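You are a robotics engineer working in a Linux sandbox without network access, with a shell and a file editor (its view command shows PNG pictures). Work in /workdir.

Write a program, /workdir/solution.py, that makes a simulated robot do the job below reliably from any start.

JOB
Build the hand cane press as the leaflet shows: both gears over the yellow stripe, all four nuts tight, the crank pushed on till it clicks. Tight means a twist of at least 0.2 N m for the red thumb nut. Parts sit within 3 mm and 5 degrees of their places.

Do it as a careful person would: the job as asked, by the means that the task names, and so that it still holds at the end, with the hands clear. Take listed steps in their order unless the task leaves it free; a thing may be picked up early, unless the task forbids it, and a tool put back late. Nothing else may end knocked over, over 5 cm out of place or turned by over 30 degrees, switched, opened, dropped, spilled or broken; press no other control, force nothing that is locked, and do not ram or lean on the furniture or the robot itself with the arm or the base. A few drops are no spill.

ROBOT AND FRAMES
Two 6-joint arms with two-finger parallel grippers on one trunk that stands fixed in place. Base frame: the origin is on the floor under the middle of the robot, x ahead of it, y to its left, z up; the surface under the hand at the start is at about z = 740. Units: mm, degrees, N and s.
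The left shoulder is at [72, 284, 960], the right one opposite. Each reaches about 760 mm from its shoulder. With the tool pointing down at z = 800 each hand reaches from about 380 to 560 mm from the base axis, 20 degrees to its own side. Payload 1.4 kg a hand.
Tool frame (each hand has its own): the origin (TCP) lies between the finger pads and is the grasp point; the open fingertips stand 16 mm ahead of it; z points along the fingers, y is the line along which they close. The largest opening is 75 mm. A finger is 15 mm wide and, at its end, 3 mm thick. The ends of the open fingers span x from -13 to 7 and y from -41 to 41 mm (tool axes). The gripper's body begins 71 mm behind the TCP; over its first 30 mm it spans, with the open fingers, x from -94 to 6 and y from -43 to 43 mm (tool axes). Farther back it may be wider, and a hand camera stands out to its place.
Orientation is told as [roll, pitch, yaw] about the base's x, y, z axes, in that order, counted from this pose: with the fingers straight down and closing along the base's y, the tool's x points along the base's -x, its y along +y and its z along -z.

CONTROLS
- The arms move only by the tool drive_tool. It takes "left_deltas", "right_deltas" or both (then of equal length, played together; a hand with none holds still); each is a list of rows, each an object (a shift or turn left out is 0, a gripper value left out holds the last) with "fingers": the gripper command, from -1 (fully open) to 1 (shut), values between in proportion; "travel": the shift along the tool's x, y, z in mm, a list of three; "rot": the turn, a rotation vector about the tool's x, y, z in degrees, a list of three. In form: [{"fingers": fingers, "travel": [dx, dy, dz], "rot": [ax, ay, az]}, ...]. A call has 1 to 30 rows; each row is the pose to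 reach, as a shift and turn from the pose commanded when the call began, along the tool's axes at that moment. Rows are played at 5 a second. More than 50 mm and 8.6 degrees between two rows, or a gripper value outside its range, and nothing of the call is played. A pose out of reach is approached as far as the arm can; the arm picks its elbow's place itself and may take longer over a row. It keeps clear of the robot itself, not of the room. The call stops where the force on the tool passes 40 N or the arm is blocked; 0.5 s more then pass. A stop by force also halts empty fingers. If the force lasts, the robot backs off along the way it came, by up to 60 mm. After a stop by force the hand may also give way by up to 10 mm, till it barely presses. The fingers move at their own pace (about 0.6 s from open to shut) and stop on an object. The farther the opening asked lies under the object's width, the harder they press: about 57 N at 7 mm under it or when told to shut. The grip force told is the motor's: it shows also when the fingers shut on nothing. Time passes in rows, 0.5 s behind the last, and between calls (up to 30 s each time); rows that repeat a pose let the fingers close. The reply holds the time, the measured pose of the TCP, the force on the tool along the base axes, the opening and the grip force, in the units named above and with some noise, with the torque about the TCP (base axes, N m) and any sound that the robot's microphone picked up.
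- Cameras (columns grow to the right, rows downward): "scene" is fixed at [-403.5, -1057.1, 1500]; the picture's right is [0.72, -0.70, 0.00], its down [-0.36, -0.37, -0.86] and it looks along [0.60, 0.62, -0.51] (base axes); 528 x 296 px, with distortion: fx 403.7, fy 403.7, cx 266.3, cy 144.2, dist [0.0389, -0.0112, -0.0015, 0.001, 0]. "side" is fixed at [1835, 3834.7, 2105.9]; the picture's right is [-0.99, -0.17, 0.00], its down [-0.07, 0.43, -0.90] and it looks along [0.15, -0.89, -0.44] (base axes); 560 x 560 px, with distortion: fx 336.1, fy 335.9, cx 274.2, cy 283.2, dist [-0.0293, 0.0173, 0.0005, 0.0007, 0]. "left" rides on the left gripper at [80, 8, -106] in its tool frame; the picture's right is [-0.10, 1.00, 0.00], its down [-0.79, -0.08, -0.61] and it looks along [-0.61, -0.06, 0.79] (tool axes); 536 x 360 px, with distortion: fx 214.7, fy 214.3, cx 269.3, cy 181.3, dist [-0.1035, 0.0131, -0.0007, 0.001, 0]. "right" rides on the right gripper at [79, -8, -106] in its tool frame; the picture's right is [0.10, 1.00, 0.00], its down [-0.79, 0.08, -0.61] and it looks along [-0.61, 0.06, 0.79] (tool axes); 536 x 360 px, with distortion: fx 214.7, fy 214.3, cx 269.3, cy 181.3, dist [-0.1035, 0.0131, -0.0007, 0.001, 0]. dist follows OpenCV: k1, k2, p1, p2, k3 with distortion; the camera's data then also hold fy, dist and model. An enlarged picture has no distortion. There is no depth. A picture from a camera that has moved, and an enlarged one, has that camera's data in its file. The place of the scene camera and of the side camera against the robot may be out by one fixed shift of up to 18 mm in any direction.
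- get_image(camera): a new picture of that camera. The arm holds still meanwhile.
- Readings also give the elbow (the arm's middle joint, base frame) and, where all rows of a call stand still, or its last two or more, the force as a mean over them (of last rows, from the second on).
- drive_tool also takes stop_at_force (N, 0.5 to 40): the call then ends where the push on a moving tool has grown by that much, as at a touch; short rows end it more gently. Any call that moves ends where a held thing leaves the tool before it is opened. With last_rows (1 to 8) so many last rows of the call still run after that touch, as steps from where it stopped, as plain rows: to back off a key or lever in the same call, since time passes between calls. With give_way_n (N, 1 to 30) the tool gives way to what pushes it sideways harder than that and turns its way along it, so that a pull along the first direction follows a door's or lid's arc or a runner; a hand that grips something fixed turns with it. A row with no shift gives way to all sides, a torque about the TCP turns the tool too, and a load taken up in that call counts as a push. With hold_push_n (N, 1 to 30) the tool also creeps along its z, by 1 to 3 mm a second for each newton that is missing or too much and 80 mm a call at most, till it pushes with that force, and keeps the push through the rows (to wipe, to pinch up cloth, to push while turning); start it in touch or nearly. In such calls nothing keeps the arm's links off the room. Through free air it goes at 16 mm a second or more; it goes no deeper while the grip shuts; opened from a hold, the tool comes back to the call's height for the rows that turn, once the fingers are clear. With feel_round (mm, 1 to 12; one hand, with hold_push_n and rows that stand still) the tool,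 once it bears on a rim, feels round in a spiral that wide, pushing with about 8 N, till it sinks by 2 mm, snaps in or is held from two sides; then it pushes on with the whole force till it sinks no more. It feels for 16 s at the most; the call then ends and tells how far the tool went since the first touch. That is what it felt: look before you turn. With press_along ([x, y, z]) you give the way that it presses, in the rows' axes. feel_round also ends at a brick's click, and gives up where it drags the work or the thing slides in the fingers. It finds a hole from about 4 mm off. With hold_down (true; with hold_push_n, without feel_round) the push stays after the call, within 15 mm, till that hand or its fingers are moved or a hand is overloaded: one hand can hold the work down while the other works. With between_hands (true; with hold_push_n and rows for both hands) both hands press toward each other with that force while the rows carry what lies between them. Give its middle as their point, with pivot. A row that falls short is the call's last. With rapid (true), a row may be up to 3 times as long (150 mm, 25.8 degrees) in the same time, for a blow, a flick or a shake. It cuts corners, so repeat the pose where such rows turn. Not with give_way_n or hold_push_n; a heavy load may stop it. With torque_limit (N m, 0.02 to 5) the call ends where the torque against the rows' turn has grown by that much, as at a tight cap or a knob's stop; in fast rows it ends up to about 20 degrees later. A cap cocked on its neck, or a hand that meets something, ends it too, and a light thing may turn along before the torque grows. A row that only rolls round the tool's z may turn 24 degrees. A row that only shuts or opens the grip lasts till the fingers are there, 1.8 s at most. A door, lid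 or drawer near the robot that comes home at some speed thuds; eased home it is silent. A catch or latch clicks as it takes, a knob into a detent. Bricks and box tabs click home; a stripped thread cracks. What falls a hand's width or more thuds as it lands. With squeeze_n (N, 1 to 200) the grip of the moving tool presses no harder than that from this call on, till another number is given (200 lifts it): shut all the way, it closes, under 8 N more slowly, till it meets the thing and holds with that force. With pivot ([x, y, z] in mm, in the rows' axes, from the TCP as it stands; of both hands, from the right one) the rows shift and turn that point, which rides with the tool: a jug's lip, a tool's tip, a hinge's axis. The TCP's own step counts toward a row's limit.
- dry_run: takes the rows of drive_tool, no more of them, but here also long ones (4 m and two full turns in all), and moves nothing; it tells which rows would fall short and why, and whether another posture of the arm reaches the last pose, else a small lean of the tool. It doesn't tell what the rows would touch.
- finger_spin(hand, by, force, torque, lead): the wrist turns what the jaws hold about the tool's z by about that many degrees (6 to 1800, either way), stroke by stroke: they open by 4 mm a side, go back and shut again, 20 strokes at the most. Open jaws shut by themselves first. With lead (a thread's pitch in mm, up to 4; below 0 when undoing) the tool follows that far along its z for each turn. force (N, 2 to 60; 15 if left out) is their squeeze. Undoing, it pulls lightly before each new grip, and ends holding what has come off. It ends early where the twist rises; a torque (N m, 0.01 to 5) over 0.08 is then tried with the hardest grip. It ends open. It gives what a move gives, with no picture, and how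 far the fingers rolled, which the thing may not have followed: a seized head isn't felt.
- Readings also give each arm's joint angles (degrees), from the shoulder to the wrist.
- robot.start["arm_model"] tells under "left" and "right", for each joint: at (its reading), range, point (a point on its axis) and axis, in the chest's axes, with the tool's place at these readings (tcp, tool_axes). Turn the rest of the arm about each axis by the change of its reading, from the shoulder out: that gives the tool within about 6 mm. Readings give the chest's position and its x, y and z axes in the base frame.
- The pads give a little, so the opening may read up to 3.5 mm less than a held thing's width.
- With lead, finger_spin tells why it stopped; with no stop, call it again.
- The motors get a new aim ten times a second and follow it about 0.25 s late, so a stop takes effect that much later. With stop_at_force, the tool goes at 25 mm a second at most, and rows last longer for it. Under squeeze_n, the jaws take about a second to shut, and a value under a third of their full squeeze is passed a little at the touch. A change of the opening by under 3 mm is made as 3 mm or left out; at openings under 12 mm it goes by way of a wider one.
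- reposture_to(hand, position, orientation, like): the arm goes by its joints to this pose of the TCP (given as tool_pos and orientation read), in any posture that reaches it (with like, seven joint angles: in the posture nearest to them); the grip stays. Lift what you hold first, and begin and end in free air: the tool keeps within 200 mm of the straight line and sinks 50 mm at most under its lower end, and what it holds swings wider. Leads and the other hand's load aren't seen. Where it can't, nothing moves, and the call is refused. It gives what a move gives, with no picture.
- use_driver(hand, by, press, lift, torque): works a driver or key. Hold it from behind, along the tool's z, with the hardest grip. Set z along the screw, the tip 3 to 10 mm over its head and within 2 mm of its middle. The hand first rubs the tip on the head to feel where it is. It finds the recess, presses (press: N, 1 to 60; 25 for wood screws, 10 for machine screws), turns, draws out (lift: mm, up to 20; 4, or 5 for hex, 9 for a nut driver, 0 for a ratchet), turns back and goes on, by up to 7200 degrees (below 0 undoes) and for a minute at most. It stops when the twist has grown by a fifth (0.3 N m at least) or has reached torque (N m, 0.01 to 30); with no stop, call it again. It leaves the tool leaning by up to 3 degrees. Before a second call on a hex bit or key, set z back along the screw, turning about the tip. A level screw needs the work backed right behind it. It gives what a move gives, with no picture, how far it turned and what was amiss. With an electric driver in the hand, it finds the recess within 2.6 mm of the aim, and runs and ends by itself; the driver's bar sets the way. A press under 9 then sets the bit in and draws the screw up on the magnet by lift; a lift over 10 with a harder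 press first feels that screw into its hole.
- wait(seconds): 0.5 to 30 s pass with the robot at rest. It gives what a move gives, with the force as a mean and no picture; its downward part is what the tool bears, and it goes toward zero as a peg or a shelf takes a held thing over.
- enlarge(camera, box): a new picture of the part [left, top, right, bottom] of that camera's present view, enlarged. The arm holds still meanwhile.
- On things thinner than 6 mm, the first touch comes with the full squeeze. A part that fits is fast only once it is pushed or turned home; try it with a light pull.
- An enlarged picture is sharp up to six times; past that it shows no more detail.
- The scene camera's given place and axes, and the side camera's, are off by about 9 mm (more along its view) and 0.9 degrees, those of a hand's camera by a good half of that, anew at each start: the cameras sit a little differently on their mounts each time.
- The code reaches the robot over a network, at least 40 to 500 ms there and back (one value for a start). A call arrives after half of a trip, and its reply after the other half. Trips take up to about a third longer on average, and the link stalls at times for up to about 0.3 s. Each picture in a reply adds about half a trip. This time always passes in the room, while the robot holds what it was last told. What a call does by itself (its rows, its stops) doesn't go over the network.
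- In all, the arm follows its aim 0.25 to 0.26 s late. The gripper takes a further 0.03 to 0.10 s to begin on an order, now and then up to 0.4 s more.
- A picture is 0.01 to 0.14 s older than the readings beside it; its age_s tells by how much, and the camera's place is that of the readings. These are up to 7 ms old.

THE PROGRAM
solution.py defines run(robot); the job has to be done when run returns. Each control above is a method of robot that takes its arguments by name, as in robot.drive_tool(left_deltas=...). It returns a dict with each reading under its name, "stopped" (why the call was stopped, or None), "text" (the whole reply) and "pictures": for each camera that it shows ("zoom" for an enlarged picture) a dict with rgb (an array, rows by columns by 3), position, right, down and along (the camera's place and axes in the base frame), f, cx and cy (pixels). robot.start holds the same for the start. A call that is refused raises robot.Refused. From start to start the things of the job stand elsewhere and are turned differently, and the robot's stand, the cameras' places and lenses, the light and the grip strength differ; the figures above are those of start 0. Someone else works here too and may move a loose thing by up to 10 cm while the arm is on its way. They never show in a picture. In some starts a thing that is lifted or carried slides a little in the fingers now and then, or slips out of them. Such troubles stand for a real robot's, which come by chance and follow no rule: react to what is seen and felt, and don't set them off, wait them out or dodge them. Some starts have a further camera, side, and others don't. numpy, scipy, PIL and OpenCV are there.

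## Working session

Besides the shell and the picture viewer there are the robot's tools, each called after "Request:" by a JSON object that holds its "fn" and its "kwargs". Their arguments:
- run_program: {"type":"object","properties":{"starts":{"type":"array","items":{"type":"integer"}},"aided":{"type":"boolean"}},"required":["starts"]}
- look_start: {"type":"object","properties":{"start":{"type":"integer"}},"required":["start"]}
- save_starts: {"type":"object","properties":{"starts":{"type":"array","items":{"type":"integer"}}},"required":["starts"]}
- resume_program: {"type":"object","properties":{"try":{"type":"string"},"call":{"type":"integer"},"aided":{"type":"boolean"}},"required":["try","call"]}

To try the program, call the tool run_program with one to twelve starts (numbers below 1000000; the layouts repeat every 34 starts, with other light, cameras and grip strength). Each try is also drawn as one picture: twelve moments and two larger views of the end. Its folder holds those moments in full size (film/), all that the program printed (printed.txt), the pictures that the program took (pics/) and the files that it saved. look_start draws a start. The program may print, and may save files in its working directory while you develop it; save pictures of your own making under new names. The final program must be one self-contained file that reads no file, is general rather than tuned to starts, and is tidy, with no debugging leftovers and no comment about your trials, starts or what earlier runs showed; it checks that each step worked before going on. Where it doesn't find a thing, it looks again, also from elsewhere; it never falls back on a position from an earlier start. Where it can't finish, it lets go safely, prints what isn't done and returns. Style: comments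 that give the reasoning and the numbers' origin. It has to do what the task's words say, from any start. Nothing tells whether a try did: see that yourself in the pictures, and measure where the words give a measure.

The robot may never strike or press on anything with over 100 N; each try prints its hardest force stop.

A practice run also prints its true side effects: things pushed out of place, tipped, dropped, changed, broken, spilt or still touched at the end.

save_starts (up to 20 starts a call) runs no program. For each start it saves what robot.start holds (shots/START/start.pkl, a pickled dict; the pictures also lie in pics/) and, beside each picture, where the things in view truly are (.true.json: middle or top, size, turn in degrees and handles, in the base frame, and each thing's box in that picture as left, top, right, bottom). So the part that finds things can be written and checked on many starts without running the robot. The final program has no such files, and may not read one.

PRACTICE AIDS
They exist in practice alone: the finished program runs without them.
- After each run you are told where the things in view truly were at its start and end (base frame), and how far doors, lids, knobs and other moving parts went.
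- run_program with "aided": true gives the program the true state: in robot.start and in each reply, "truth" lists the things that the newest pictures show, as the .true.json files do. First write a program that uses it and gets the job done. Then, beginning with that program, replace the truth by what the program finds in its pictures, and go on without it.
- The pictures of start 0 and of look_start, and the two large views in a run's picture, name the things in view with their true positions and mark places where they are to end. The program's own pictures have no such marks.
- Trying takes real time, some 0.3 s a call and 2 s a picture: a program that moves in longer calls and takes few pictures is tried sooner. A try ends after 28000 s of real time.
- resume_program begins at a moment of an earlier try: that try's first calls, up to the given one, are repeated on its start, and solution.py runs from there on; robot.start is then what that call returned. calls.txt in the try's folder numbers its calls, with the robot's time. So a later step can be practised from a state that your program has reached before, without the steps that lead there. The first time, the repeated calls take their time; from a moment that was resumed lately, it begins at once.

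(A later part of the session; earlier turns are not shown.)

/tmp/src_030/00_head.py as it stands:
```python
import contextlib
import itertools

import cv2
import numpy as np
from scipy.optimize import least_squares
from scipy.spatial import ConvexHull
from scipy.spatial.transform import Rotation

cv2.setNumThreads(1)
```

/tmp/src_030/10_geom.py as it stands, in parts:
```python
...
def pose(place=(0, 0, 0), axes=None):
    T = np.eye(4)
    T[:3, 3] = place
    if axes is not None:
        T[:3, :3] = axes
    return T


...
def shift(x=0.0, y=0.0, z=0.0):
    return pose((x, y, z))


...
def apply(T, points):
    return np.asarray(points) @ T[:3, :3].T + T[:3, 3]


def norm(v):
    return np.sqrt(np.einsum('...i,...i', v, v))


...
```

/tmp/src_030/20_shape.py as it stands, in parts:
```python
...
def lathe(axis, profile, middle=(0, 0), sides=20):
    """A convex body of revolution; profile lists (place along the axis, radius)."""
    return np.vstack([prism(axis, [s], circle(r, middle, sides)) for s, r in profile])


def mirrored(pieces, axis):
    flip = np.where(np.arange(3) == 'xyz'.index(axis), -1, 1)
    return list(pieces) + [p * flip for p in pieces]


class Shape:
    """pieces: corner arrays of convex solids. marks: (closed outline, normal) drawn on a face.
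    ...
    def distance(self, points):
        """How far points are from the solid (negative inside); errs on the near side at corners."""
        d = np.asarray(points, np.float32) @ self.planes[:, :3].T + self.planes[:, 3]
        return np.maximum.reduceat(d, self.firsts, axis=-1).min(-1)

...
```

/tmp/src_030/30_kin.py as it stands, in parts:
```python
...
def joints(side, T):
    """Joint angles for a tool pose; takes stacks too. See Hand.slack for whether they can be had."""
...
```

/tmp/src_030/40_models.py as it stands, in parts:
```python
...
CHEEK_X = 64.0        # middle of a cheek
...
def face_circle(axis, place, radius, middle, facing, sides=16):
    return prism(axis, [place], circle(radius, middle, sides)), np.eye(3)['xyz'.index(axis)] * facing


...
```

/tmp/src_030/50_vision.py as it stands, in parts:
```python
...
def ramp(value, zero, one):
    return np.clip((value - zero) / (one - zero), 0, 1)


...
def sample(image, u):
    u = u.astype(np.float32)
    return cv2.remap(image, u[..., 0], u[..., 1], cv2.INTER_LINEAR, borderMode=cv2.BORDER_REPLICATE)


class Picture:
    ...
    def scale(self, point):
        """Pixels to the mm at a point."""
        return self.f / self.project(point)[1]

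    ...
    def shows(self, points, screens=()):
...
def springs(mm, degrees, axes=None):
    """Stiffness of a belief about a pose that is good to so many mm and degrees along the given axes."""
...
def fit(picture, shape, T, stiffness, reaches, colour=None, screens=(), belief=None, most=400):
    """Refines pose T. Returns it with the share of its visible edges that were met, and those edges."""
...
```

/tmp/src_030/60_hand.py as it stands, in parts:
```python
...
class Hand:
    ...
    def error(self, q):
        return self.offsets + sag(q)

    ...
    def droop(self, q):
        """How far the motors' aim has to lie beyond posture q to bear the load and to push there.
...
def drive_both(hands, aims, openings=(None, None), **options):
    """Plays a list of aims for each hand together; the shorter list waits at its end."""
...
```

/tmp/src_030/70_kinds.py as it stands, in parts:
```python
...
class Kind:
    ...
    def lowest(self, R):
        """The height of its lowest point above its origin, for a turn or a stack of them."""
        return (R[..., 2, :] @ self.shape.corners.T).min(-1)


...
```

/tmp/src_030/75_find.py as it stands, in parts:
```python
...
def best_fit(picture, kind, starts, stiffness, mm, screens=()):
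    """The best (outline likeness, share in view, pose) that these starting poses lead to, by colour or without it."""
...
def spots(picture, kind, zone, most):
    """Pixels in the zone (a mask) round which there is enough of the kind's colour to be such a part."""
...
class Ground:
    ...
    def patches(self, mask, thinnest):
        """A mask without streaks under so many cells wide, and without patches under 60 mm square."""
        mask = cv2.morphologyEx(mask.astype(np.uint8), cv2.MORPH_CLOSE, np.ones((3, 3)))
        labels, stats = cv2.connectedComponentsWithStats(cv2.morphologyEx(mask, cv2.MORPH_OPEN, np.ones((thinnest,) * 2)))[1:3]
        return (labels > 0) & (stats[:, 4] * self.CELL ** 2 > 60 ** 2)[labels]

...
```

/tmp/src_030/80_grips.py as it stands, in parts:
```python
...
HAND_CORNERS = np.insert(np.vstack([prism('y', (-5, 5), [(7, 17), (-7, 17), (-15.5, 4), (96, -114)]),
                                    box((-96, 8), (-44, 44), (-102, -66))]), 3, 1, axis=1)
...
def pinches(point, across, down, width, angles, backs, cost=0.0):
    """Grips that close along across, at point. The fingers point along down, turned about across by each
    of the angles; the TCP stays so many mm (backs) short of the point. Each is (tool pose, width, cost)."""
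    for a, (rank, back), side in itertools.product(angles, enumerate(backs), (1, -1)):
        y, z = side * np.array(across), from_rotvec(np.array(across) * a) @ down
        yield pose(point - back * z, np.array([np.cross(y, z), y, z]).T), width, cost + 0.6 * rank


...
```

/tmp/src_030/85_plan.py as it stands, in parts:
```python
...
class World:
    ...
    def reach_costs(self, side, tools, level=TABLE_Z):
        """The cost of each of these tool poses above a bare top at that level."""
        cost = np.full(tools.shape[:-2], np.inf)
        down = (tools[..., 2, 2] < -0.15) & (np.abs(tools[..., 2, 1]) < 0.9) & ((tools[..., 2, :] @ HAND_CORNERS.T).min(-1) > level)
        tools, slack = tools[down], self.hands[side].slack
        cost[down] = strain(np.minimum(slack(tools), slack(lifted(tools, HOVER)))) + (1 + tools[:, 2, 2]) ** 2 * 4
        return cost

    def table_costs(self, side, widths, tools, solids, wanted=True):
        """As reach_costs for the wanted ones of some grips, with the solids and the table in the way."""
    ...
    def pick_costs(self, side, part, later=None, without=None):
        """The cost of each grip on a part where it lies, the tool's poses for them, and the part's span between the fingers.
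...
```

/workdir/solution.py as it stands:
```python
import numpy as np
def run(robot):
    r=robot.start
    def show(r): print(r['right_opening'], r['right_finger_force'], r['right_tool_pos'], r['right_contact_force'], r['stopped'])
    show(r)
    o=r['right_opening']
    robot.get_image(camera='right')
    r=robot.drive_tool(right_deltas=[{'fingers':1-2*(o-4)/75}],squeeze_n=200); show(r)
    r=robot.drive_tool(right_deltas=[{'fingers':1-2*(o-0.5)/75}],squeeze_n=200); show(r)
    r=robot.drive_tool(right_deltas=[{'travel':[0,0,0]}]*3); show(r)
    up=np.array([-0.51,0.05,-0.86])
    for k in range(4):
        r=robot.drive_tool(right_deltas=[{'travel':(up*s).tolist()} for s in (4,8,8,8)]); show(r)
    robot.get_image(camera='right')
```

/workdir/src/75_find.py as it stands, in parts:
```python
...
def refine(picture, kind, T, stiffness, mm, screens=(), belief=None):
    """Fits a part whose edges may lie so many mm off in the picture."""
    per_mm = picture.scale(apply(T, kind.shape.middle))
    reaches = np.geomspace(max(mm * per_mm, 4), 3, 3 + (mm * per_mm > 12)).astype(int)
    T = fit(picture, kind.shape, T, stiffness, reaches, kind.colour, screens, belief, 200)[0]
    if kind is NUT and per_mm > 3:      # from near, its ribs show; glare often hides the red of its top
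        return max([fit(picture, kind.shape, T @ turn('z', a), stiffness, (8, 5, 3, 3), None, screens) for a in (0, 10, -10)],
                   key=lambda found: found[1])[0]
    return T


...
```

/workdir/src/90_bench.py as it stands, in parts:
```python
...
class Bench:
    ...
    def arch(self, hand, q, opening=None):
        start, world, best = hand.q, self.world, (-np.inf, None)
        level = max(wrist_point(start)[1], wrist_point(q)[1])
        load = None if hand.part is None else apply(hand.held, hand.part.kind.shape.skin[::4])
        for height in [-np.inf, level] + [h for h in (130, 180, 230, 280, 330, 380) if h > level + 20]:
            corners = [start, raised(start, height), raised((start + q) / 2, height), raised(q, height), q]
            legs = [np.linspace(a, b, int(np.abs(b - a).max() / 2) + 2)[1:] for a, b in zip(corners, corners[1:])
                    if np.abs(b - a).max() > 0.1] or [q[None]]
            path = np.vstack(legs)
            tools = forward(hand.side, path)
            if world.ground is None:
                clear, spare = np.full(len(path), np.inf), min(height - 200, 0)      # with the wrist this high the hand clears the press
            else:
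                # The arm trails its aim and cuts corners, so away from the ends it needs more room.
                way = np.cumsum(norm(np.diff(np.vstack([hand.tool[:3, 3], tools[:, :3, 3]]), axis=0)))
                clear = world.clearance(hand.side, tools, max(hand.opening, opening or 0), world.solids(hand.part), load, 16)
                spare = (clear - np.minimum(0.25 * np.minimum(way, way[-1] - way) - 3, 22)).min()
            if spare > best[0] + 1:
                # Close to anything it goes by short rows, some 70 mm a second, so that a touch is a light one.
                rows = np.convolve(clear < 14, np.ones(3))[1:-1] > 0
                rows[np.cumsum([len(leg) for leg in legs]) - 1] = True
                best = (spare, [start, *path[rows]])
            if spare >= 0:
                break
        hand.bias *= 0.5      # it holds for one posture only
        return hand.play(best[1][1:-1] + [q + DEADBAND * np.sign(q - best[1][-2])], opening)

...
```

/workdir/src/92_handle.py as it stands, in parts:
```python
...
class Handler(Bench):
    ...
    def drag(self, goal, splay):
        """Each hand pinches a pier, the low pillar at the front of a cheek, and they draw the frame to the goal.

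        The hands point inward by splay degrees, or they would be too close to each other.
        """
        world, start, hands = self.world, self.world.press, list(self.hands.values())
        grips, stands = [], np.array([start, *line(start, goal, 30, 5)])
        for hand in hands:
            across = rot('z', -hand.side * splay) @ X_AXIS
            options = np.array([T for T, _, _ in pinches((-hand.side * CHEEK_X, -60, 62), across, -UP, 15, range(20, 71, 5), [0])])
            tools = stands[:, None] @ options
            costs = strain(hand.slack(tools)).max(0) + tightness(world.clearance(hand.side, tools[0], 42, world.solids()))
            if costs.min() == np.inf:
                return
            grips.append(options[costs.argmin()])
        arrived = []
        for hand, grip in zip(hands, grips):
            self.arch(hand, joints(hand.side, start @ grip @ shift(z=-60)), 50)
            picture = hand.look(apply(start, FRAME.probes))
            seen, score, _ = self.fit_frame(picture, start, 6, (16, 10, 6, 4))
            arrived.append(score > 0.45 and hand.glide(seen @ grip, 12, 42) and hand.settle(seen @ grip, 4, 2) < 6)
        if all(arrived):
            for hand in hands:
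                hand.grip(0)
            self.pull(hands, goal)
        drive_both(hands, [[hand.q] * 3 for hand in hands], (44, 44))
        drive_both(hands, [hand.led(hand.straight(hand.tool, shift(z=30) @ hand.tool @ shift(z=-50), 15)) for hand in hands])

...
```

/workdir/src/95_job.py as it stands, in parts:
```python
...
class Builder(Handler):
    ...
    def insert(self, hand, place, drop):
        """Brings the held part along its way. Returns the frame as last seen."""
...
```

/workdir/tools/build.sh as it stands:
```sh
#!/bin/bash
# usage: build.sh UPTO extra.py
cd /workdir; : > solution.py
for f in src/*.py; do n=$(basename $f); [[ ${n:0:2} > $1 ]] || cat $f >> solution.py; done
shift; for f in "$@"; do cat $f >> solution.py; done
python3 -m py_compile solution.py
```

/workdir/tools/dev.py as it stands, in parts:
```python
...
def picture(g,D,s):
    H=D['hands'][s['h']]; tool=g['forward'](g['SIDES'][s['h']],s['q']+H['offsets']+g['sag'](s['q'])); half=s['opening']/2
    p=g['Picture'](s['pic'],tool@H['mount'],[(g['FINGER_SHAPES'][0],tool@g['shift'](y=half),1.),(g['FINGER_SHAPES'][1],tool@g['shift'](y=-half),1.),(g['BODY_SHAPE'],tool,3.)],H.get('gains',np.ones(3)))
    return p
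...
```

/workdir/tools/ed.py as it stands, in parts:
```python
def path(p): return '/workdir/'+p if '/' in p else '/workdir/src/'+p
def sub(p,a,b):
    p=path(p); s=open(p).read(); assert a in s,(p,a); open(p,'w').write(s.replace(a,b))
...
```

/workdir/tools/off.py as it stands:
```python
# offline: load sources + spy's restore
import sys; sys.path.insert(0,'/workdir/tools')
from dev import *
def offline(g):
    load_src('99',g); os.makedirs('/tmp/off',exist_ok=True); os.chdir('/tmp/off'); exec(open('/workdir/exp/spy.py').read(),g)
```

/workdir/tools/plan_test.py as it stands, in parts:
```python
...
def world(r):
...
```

```bash
cd /workdir && awk 'length($0)>130 {print FILENAME": "$0}' src/*.py; cat tools/fake.py | head -60
```

```text
src/40_models.py:     shape = Shape(ribs + [lathe('z', [(-8, 7.8), (-4, 7.8)], sides=24)], [face_circle('z', 8 * s, 4.1, (0, 0), s) for s in (1, -1)], 1.0)
src/40_models.py:     return Shape(mirrored([side], 'y') + mirrored([end], 'x') + [box((-52.8, 52.8), (-27.3, 27.3), (-13.3, -12))], pitch=1.5, shiny=True)
src/50_vision.py:             suits = np.where(self.outline[:, None], inner * (1 - 0.5 * outer), (np.maximum if shiny else np.minimum)(inner, outer))
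src/60_hand.py:         return np.clip(q - self.error(q) + self.droop(q), LOWEST + (-20, -20, -4, 0.5, 0.5, 0.5), HIGHEST + (20, 5, 5, -0.5, -0.5, -0.5))
src/75_find.py: FAIR_FIT, GOOD_FIT = 0.62, 0.78      # outline likenesses: a wrong fit stays under the first; above the second it can't be bettered
src/75_find.py:     return 1 - 0.4 * ramp(np.median(np.hypot(norm(sample(picture.gx, u) / level), norm(sample(picture.gy, u) / level))), 0.08, 0.14)
src/75_find.py:         plain = fit(picture, kind.shape, T, stiffness, np.geomspace(max(mm * per_mm, 4), 3, 4).astype(int), None, screens, None, 200)[0]
src/75_find.py:         self.table = cv2.convexHull(self.cells[board | self.patches(wood > 0.5 * seen + 0.01, 11)][:, :2].astype(np.float32))[:, 0]
src/80_grips.py:     rest = [(np.vstack([body.points, body.skin, rack]), 5), (lathe('z', [(z, 22) for z in range(-110, -200, -15)], (-44, 0), 10), 12),
src/80_grips.py:         self.way = [pose(np.add(where, offset), rot('x', spin + a)) for offset, a in itertools.zip_longest(way, lean, fillvalue=0)]
src/80_grips.py:             [Place(CRANK, (86, 0, WALL_TOP + 83), [(45, 0, 40), (45, 0, 0), (23, 0, 0)], [2], spin=a) for a in range(-90, 121, 30)]]
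src/85_plan.py:         down = (tools[..., 2, 2] < -0.15) & (np.abs(tools[..., 2, 1]) < 0.9) & ((tools[..., 2, :] @ HAND_CORNERS.T).min(-1) > level)
src/85_plan.py:         grips, widths, grace = (kind.grips, kind.widths, 0) if hand is None else (inv(hand.held)[None, None], np.array([hand.width]), 3)
src/85_plan.py:         free = np.min([solid.distance(apply(inv(T), cells[::2, ::2] + (0, 0, z))) for solid, T in solids for z in (5, 25)], axis=0)
src/85_plan.py:         cost = np.where(clear > 10, (np.maximum(60 - clear, 0) / 20) ** 2, np.inf) + (norm(spots[:, None, :2] - (400, 0)) / 250) ** 2
src/85_plan.py:         return np.array([[pose(spot - R @ shape.middle * (1, 1, 0) - UP * kind.lowest(R), R) for R in rests] for spot in spots[best]]), cost[best]
src/85_plan.py:         reach = {side: np.vstack([self.reach_costs(side, some[:, None, None] @ kind.grips, some[0, 2, 3] + kind.lowest(some[0, :3, :3])).min(-1)
src/85_plan.py:                 there = {side: self.table_costs(side, kind.widths, poses[k] @ kind.grips, solids, wanted[side]) for side in starts}
src/90_bench.py:                 clear, spare = np.full(len(path), np.inf), min(height - 200, 0)      # with the wrist this high the hand clears the press
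src/92_handle.py:             options = np.array([T for T, _, _ in pinches((-hand.side * CHEEK_X, -60, 62), across, -UP, 15, range(20, 71, 5), [0])])
src/92_handle.py:             if not drive_both(hands, [[joints(hand.side, aim @ shift(*lead) @ grip)] for hand, grip, lead in zip(hands, grips, leads)]):
src/95_job.py:             direct = {(p, side): (world.pick_costs(side, p, later[side])[0].min(1) + later[side]).min() for p in loose for side in ends}
src/95_job.py:                 score, share, T = best_fit(picture, kind, [press @ shift(z=z) @ place.pose for z in (5, 10, 16)], springs(3, 5), 4, screens)
# logic smoke test with a perfect robot and stubbed vision
import sys; sys.path.insert(0,'/workdir/tools')
from off import *
offline(globals())
def look2(s,*a,**k):
    p=_look(s,*a,**k); p.fits={}; p.n=0; return p
Hand.look=look2
import types
def fit(picture,shape,T,*a,**k): return T,0.8,types.SimpleNamespace(count=400)
right_way_round=lambda p,T,s: T
_c=Builder.caught
Builder.caught=lambda s,h,w: _c(s,h,w) or np.random.rand()<.7
def likeness(*a,**k): return 0.8,1.0
outline_likeness=likeness
def best_fit(p,k,starts,*a,**kk): return 0.9,1.0,starts[0].copy()
Hand.touches=lambda *a: True
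def guesses(picture,shape,colour,poses,*a,**k): return [poses[0].copy()]
class Fake:
    start=None; Refused=KeyError; turned=0
    def __init__(s): s.T={}; s.open={'left':75.,'right':75.}; s.t=0; s.rows=0
    def reply(s,stopped=None,text=''):
        r=dict(stopped=stopped,text=text,time=s.t)
        for n,T in s.T.items():
            r.update({n+'_tool_pos':T[:3,3],n+'_orientation':Rotation.from_matrix(T[:3,:3]@TOOL_DOWN).as_euler('xyz',degrees=True),n+'_opening':s.open[n],n+'_contact_force':np.zeros(3),n+'_ft_torque':np.array([0,0,.5*(np.random.rand()<.3)]),n+'_finger_force':0.,n+'_joint angles':np.zeros(7)})
        return r
    def drive_tool(s,**k):
        stopped=None
        for h in JOB[0].hands.values():
            rows=k.get(h.name+'_deltas')
            if not rows: continue
            assert len(rows)<=30; last=np.eye(4); m=3 if k.get('rapid') else 1
            for r in rows:
                D=pose(r.get('travel',(0,0,0)),from_rotvec(r.get('rot',(0,0,0)))); g=gap(last,D); assert norm(g[:3])<50*m and norm(g[3:])<8.6*m,g; last=D
                if 'fingers' in r: s.open[h.name]=(1-r['fingers'])*37.5 or WIDTH[0]
            s.T[h.name]=h.command@last; s.t+=len(rows)*.2+.5
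            if k.get('torque_limit'):
                s.turned+=1
                if s.turned%16 in(14,15,0): stopped='torque'
        return s.reply(stopped,'heard: click' if np.random.rand()<0.3 and STATE.get('where')=='push_on' else '')
    def enlarge(s,camera,box):
        h=[h for h in JOB[0].hands.values() if h.name==camera][0]; C=s.T[camera]@h.told_mount; r=s.reply()
        r['pictures']={'zoom':dict(rgb=np.zeros((36,54,3),np.uint8),position=C[:3,3],right=C[:3,0],down=C[:3,1],along=C[:3,2],f=10,cx=27,cy=18)}; return r
    def wait(s,seconds): return s.reply()
    def reposture_to(s,**k): return s.reply()
WIDTH=[25.]
_sq=World.pick_costs
def pc(s,side,part,*a,**k):
    c=_sq(s,side,part,*a,**k); return c
_g=Hand.grip
def g(s,o,*a,**k):
    f=sys._getframe(1).f_locals
    if o==0 and 'kind' in f and 'i' in f: WIDTH[0]=float(f['kind'].widths[f['i']])
    elif o==0: WIDTH[0]=25.
    _g(s,o,*a,**k)
Hand.grip=g
F=Fake(); robot=Spy(F)
job=restore(robot,sys.argv[1] if len(sys.argv)>1 else '/workdir/runs/015_start2/ck/near.pkl')
for h in job.hands.values(): F.T[h.name]=h.read_pose()
for p in job.world.parts:
    if p.kind is BRIDGE and len(sys.argv)<2: p.pose=pose((666,p.pose[1,3],755),rot('z',90))
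```

```bash
cd /workdir && cp -r src /tmp/src_pre33 && cat > /tmp/e34.py <<'EOF'
import sys; sys.path.insert(0,'/workdir/tools')
from ed import *
sub('00_head.py','import contextlib\n','''"""Builds the hand cane press as its leaflet shows.

The arms are soft and their readings are off by some mm and degrees, so all that needs accuracy is done by
sight: solid models of the parts are fitted to the edges in the hand cameras' pictures, and the press frame
serves as a gauge for the arms. The program finds the frame and the loose parts, and draws the frame to where
both hands can reach into it. Then, step by step, it takes a part, looks how it lies in the fingers, lines it
up with the frame as seen in the same view, feeds it in gently and looks whether it sits. The nuts are run
down stroke by stroke till the wrist feels the twist, and the crank is pushed on till the microphone hears it
click. After a mishap the hands are emptied, what is missing is sought again, and the step is repeated.
"""
import contextlib
''')
sub('40_models.py','''    shape = Shape(ribs + [lathe('z', [(-8, 7.8), (-4, 7.8)], sides=24)], [face_circle('z', 8 * s, 4.1, (0, 0), s) for s in (1, -1)], 1.0)
''','''    bore = [face_circle('z', 8 * s, 4.1, (0, 0), s) for s in (1, -1)]
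    shape = Shape(ribs + [lathe('z', [(-8, 7.8), (-4, 7.8)], sides=24)], bore, 1.0)
''')
sub('40_models.py','''    return Shape(mirrored([side], 'y') + mirrored([end], 'x') + [box((-52.8, 52.8), (-27.3, 27.3), (-13.3, -12))], pitch=1.5, shiny=True)
''','''    floor = box((-52.8, 52.8), (-27.3, 27.3), (-13.3, -12))
    return Shape(mirrored([side], 'y') + mirrored([end], 'x') + [floor], pitch=1.5, shiny=True)
''')
sub('50_vision.py','''            suits = np.where(self.outline[:, None], inner * (1 - 0.5 * outer), (np.maximum if shiny else np.minimum)(inner, outer))
''','''            both = (np.maximum if shiny else np.minimum)(inner, outer)
            suits = np.where(self.outline[:, None], inner * (1 - 0.5 * outer), both)
''')
sub('60_hand.py','''        return np.clip(q - self.error(q) + self.droop(q), LOWEST + (-20, -20, -4, 0.5, 0.5, 0.5), HIGHEST + (20, 5, 5, -0.5, -0.5, -0.5))
''','''        return np.clip(q - self.error(q) + self.droop(q),
                       LOWEST + (-20, -20, -4, 0.5, 0.5, 0.5), HIGHEST + (20, 5, 5, -0.5, -0.5, -0.5))
''')
sub('75_find.py','''FAIR_FIT, GOOD_FIT = 0.62, 0.78      # outline likenesses: a wrong fit stays under the first; above the second it can't be bettered
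''','''# Outline likenesses: a wrong fit stays under the first; above the second it can't be bettered.
FAIR_FIT, GOOD_FIT = 0.62, 0.78
''')
sub('75_find.py','''    return 1 - 0.4 * ramp(np.median(np.hypot(norm(sample(picture.gx, u) / level), norm(sample(picture.gy, u) / level))), 0.08, 0.14)
''','''    contrast = np.hypot(norm(sample(picture.gx, u) / level), norm(sample(picture.gy, u) / level))
    return 1 - 0.4 * ramp(np.median(contrast), 0.08, 0.14)
''')
sub('75_find.py','''        per_mm = picture.scale(apply(T, kind.shape.middle))
        plain = fit(picture, kind.shape, T, stiffness, np.geomspace(max(mm * per_mm, 4), 3, 4).astype(int), None, screens, None, 200)[0]
''','''        reaches = np.geomspace(max(mm * picture.scale(apply(T, kind.shape.middle)), 4), 3, 4).astype(int)
        plain = fit(picture, kind.shape, T, stiffness, reaches, None, screens, None, 200)[0]
''')
sub('75_find.py','''        self.table = cv2.convexHull(self.cells[board | self.patches(wood > 0.5 * seen + 0.01, 11)][:, :2].astype(np.float32))[:, 0]
''','''        top = board | self.patches(wood > 0.5 * seen + 0.01, 11)
        self.table = cv2.convexHull(self.cells[top][:, :2].astype(np.float32))[:, 0]
''')
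sub('80_grips.py','''    rest = [(np.vstack([body.points, body.skin, rack]), 5), (lathe('z', [(z, 22) for z in range(-110, -200, -15)], (-44, 0), 10), 12),
            (np.linspace((-20, 0, -124), (80, 0, -116), 12), 8), ([(86, y, -114) for y in (-8, 8)], 14)]      # wrist, camera
''','''    wrist = lathe('z', [(z, 22) for z in range(-110, -200, -15)], (-44, 0), 10)
    bracket, camera = np.linspace((-20, 0, -124), (80, 0, -116), 12), [(86, y, -114) for y in (-8, 8)]
    rest = [(np.vstack([body.points, body.skin, rack]), 5), (wrist, 12), (bracket, 8), (camera, 14)]
''')
sub('80_grips.py','''        self.way = [pose(np.add(where, offset), rot('x', spin + a)) for offset, a in itertools.zip_longest(way, lean, fillvalue=0)]
''','''        self.way = [pose(np.add(where, offset), rot('x', spin + a))
                    for offset, a in itertools.zip_longest(way, lean, fillvalue=0)]
''')
sub('80_grips.py','''[2], spin=a) for a in range(-90, 121, 30)]]''','''[2], spin=a)
             for a in range(-90, 121, 30)]]''')
sub('85_plan.py','''        down = (tools[..., 2, 2] < -0.15) & (np.abs(tools[..., 2, 1]) < 0.9) & ((tools[..., 2, :] @ HAND_CORNERS.T).min(-1) > level)
''','''        lowest = (tools[..., 2, :] @ HAND_CORNERS.T).min(-1)
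        down = (tools[..., 2, 2] < -0.15) & (np.abs(tools[..., 2, 1]) < 0.9) & (lowest > level)
''')
sub('85_plan.py','''        grips, widths, grace = (kind.grips, kind.widths, 0) if hand is None else (inv(hand.held)[None, None], np.array([hand.width]), 3)
''','''        grips, widths, grace = kind.grips, kind.widths, 0
        if hand:
            grips, widths, grace = inv(hand.held)[None, None], np.array([hand.width]), 3
''')
sub('85_plan.py','''        free = np.min([solid.distance(apply(inv(T), cells[::2, ::2] + (0, 0, z))) for solid, T in solids for z in (5, 25)], axis=0)
''','''        free = np.min([solid.distance(apply(inv(T), cells[::2, ::2] + z * UP)) for solid, T in solids for z in (5, 25)], axis=0)
''')
sub('85_plan.py','''        cost = np.where(clear > 10, (np.maximum(60 - clear, 0) / 20) ** 2, np.inf) + (norm(spots[:, None, :2] - (400, 0)) / 250) ** 2
''','''        cost = np.where(clear > 10, (np.maximum(60 - clear, 0) / 20) ** 2, np.inf)
        cost += (norm(spots[:, None, :2] - (400, 0)) / 250) ** 2      # rather where both hands reach well
''')
sub('85_plan.py','''        return np.array([[pose(spot - R @ shape.middle * (1, 1, 0) - UP * kind.lowest(R), R) for R in rests] for spot in spots[best]]), cost[best]
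''','''        poses = [[pose(spot - R @ shape.middle * (1, 1, 0) - UP * kind.lowest(R), R) for R in rests] for spot in spots[best]]
        return np.array(poses), cost[best]
''')
sub('85_plan.py','''        reach = {side: np.vstack([self.reach_costs(side, some[:, None, None] @ kind.grips, some[0, 2, 3] + kind.lowest(some[0, :3, :3])).min(-1)
                                  for some in poses]) for side in starts}
''','''        levels = poses[:, 0, 2, 3] + kind.lowest(poses[:, 0, :3, :3])
        reach = {side: np.vstack([self.reach_costs(side, some[:, None, None] @ kind.grips, level).min(-1)
                                  for some, level in zip(poses, levels)]) for side in starts}
''')
sub('85_plan.py','''                there = {side: self.table_costs(side, kind.widths, poses[k] @ kind.grips, solids, wanted[side]) for side in starts}
''','''                tools = poses[k] @ kind.grips
                there = {side: self.table_costs(side, kind.widths, tools, solids, wanted[side]) for side in starts}
''')
sub('90_bench.py','''            if world.ground is None:
                clear, spare = np.full(len(path), np.inf), min(height - 200, 0)      # with the wrist this high the hand clears the press
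''','''            if world.ground is None:      # with the wrist 200 mm above the shoulder, the hand clears the press
                clear, spare = np.full(len(path), np.inf), min(height - 200, 0)
''')
sub('92_handle.py','''            across = rot('z', -hand.side * splay) @ X_AXIS
            options = np.array([T for T, _, _ in pinches((-hand.side * CHEEK_X, -60, 62), across, -UP, 15, range(20, 71, 5), [0])])
''','''            pier, across = (-hand.side * CHEEK_X, -60, 62), rot('z', -hand.side * splay) @ X_AXIS
            options = np.array([T for T, _, _ in pinches(pier, across, -UP, 15, range(20, 71, 5), [0])])
''')
sub('92_handle.py','''            if not drive_both(hands, [[joints(hand.side, aim @ shift(*lead) @ grip)] for hand, grip, lead in zip(hands, grips, leads)]):
''','''            aims = [[joints(hand.side, aim @ shift(*lead) @ grip)] for hand, grip, lead in zip(hands, grips, leads)]
            if not drive_both(hands, aims):
''')
sub('95_job.py','''            direct = {(p, side): (world.pick_costs(side, p, later[side])[0].min(1) + later[side]).min() for p in loose for side in ends}
''','''            direct = {(p, side): (world.pick_costs(side, p, later[side])[0].min(1) + later[side]).min()
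                      for p in loose for side in ends}
''')
sub('95_job.py','''                score, share, T = best_fit(picture, kind, [press @ shift(z=z) @ place.pose for z in (5, 10, 16)], springs(3, 5), 4, screens)
''','''                higher = [press @ shift(z=z) @ place.pose for z in (5, 10, 16)]
                score, share, T = best_fit(picture, kind, higher, springs(3, 5), 4, screens)
''')
EOF
python3 /tmp/e34.py && awk 'length($0)>130 {print FILENAME": "$0}' src/*.py; tools/build.sh 99 && python3 -m pyflakes solution.py 2>&1 | head; (time python3 tools/fake.py) 2>&1 | tail -8 | cut -c1-200; grep -n -i -E "trial|start [0-9]|layout|earlier run|debug|TODO" solution.py
```

```text
python3.13: No module named pyflakes
0 0 195 95 5 | 1 0 242 143 5 | 2 0 296 210 8 | 2 1 347 270 11 | 3 0 402 329 13 | 4 0 439 370 15 | 4 1 477 413 16 | 5 0 544 486 19 | 6 0 571 517 20 | 6 1 600 550 20 | 7 0 634 587 21 | 7 1 665 622 21 | 
RSS 383.94

real	0m33.674s
user	0m32.080s
sys	0m1.026s
```

```bash
cd /workdir && head -30 tools/plan_all.py; (time python3 tools/plan_all.py 6) 2>&1 | tail -25 | cut -c1-170
```

```text
# whole job with a perfect robot, from each layout's survey
import sys; sys.path.insert(0,'/workdir/tools')
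src=open('/workdir/tools/fake.py').read(); exec(src[:src.index('F=Fake()')])
Fake.reposture_to=lambda s,**k:s.reply()
Builder.view_frame=lambda *a:True
Builder.check_place=lambda *a:None
def survey_of(n): return sorted(glob.glob(f'/workdir/runs/02[4-8]_start{n}/ck/survey.pkl'))[-1]
EV=[]
def wrap(cls,name,after):
    f=getattr(cls,name)
    def g(s,*a,**k):
        r=f(s,*a,**k); after(s,r,*a); return r
    setattr(cls,name,g)
wrap(Handler,'put_down',lambda s,r,h,T:EV.append(f'put{h.name[0]}{T[:2,3].round().astype(int).tolist()}'.replace(' ','')))
_pc=World.pick_costs; LAST={}
def taken(s,r,part,side,onward):
    if r is None: EV.append('miss')
    elif LAST['c']>13: EV.append(f"c{LAST['c']:.0f}")
def pc(s,side,part,later=None,without=None):
    r=_pc(s,side,part,later,without)
    if later is not None: LAST['c']=(r[0]+later[:,None]).min()
    return r
World.pick_costs=pc
wrap(Handler,'take',taken)
wrap(Handler,'search',lambda s,r,p:EV.append('search'))
Bench.note_parts=lambda s,p:[]
def screw(s,place):
    w=s.world
    o=max([(w.strokes(side,place,next(pinches((0,0,3),Y_AXIS,-UP,26,[t],[9]))[0]).max(),t) for side in s.hands for t in range(-40,41,5)],key=lambda o:min(o[0],200)-abs(o[1]))
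    if o[0]<150 or abs(o[1])>10: EV.append(f'stroke{o[0]}/{o[1]}')
6 [430. 109.] brass(putr[472,-39]) black(putr[459,-70]) bridge(putr[444,-71]) nut(stroke150/-20) nut(c13) crank(c19 putr[464,-69] c14 [90]) T857 cpu25

real	0m27.248s
user	0m25.375s
sys	0m1.238s
```

```bash
cd /workdir && sed -n 61,80p tools/fake.py | cut -c1-220; ls -t /tmp/*/log.txt log.txt 2>/dev/null | head -3
```

```text
_s=Builder.sight; N=[0]
def sight(s,hand,press,*a):
    N[0]+=1
    if N[0] in (3,17,40): raise Mishap('test')
    return _s(s,hand,press,*a)
Builder.sight=sight
for n,step in enumerate(job.steps):
    for m in range(step[0].kind.count):
        job.attempt(job.fit_one,step); print(n,m,STATE['calls'],round(F.t),round(time.process_time()),end=' | ',flush=True)
job.stand_clear(); print(job.left_to_do())
import resource; print("RSS",resource.getrusage(resource.RUSAGE_SELF).ru_maxrss/1e3)
/tmp/off/log.txt
```

```bash
cd /workdir && python3 tools/fake.py 2>&1 | tail -8 | cut -c150-600; tail -3 /tmp/off/log.txt | cut -c1-150; grep -c screw_down /tmp/off/log.txt
```

```text
6 1 600 550 21 | 7 0 634 587 21 | 7 1 665 622 22 | 8 0 788 792 24 | 8 1 924 963 25 | 8 2 1065 1167 27 | 8 3 1206 1369 30 | 9 0 1231 1400 30 | 10 0 1274 1453 33 | []

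1275   left arch [20. -8. 92. 78.  0.  0.] miss [ 2.8 -1.6 -6.1 -0.6  0.7 -1. ] dq [-0.3, 0.81, 0.66, -0.6, 0.55, 0.55]
1276   right arch [-20.  -8.  92.  78.   0.   0.] miss [-1.9 -4.2 -0.3 -1.2 -0.2 -0.2] dq [-0.3, -0.66, 0.72, -0.67, 1.0, -0.47]
1276 stand_clear -> None
8
```

```bash
cd /workdir && tools/build.sh 99 && rm -rf /tmp/src_033 && cp -r src /tmp/src_033 && md5sum solution.py && df -h /workdir | tail -1
```

```text
a307223eebc85c313bc2a8c8faa3f15a  solution.py
/dev/vda        252G   15G   67G  18% /
```

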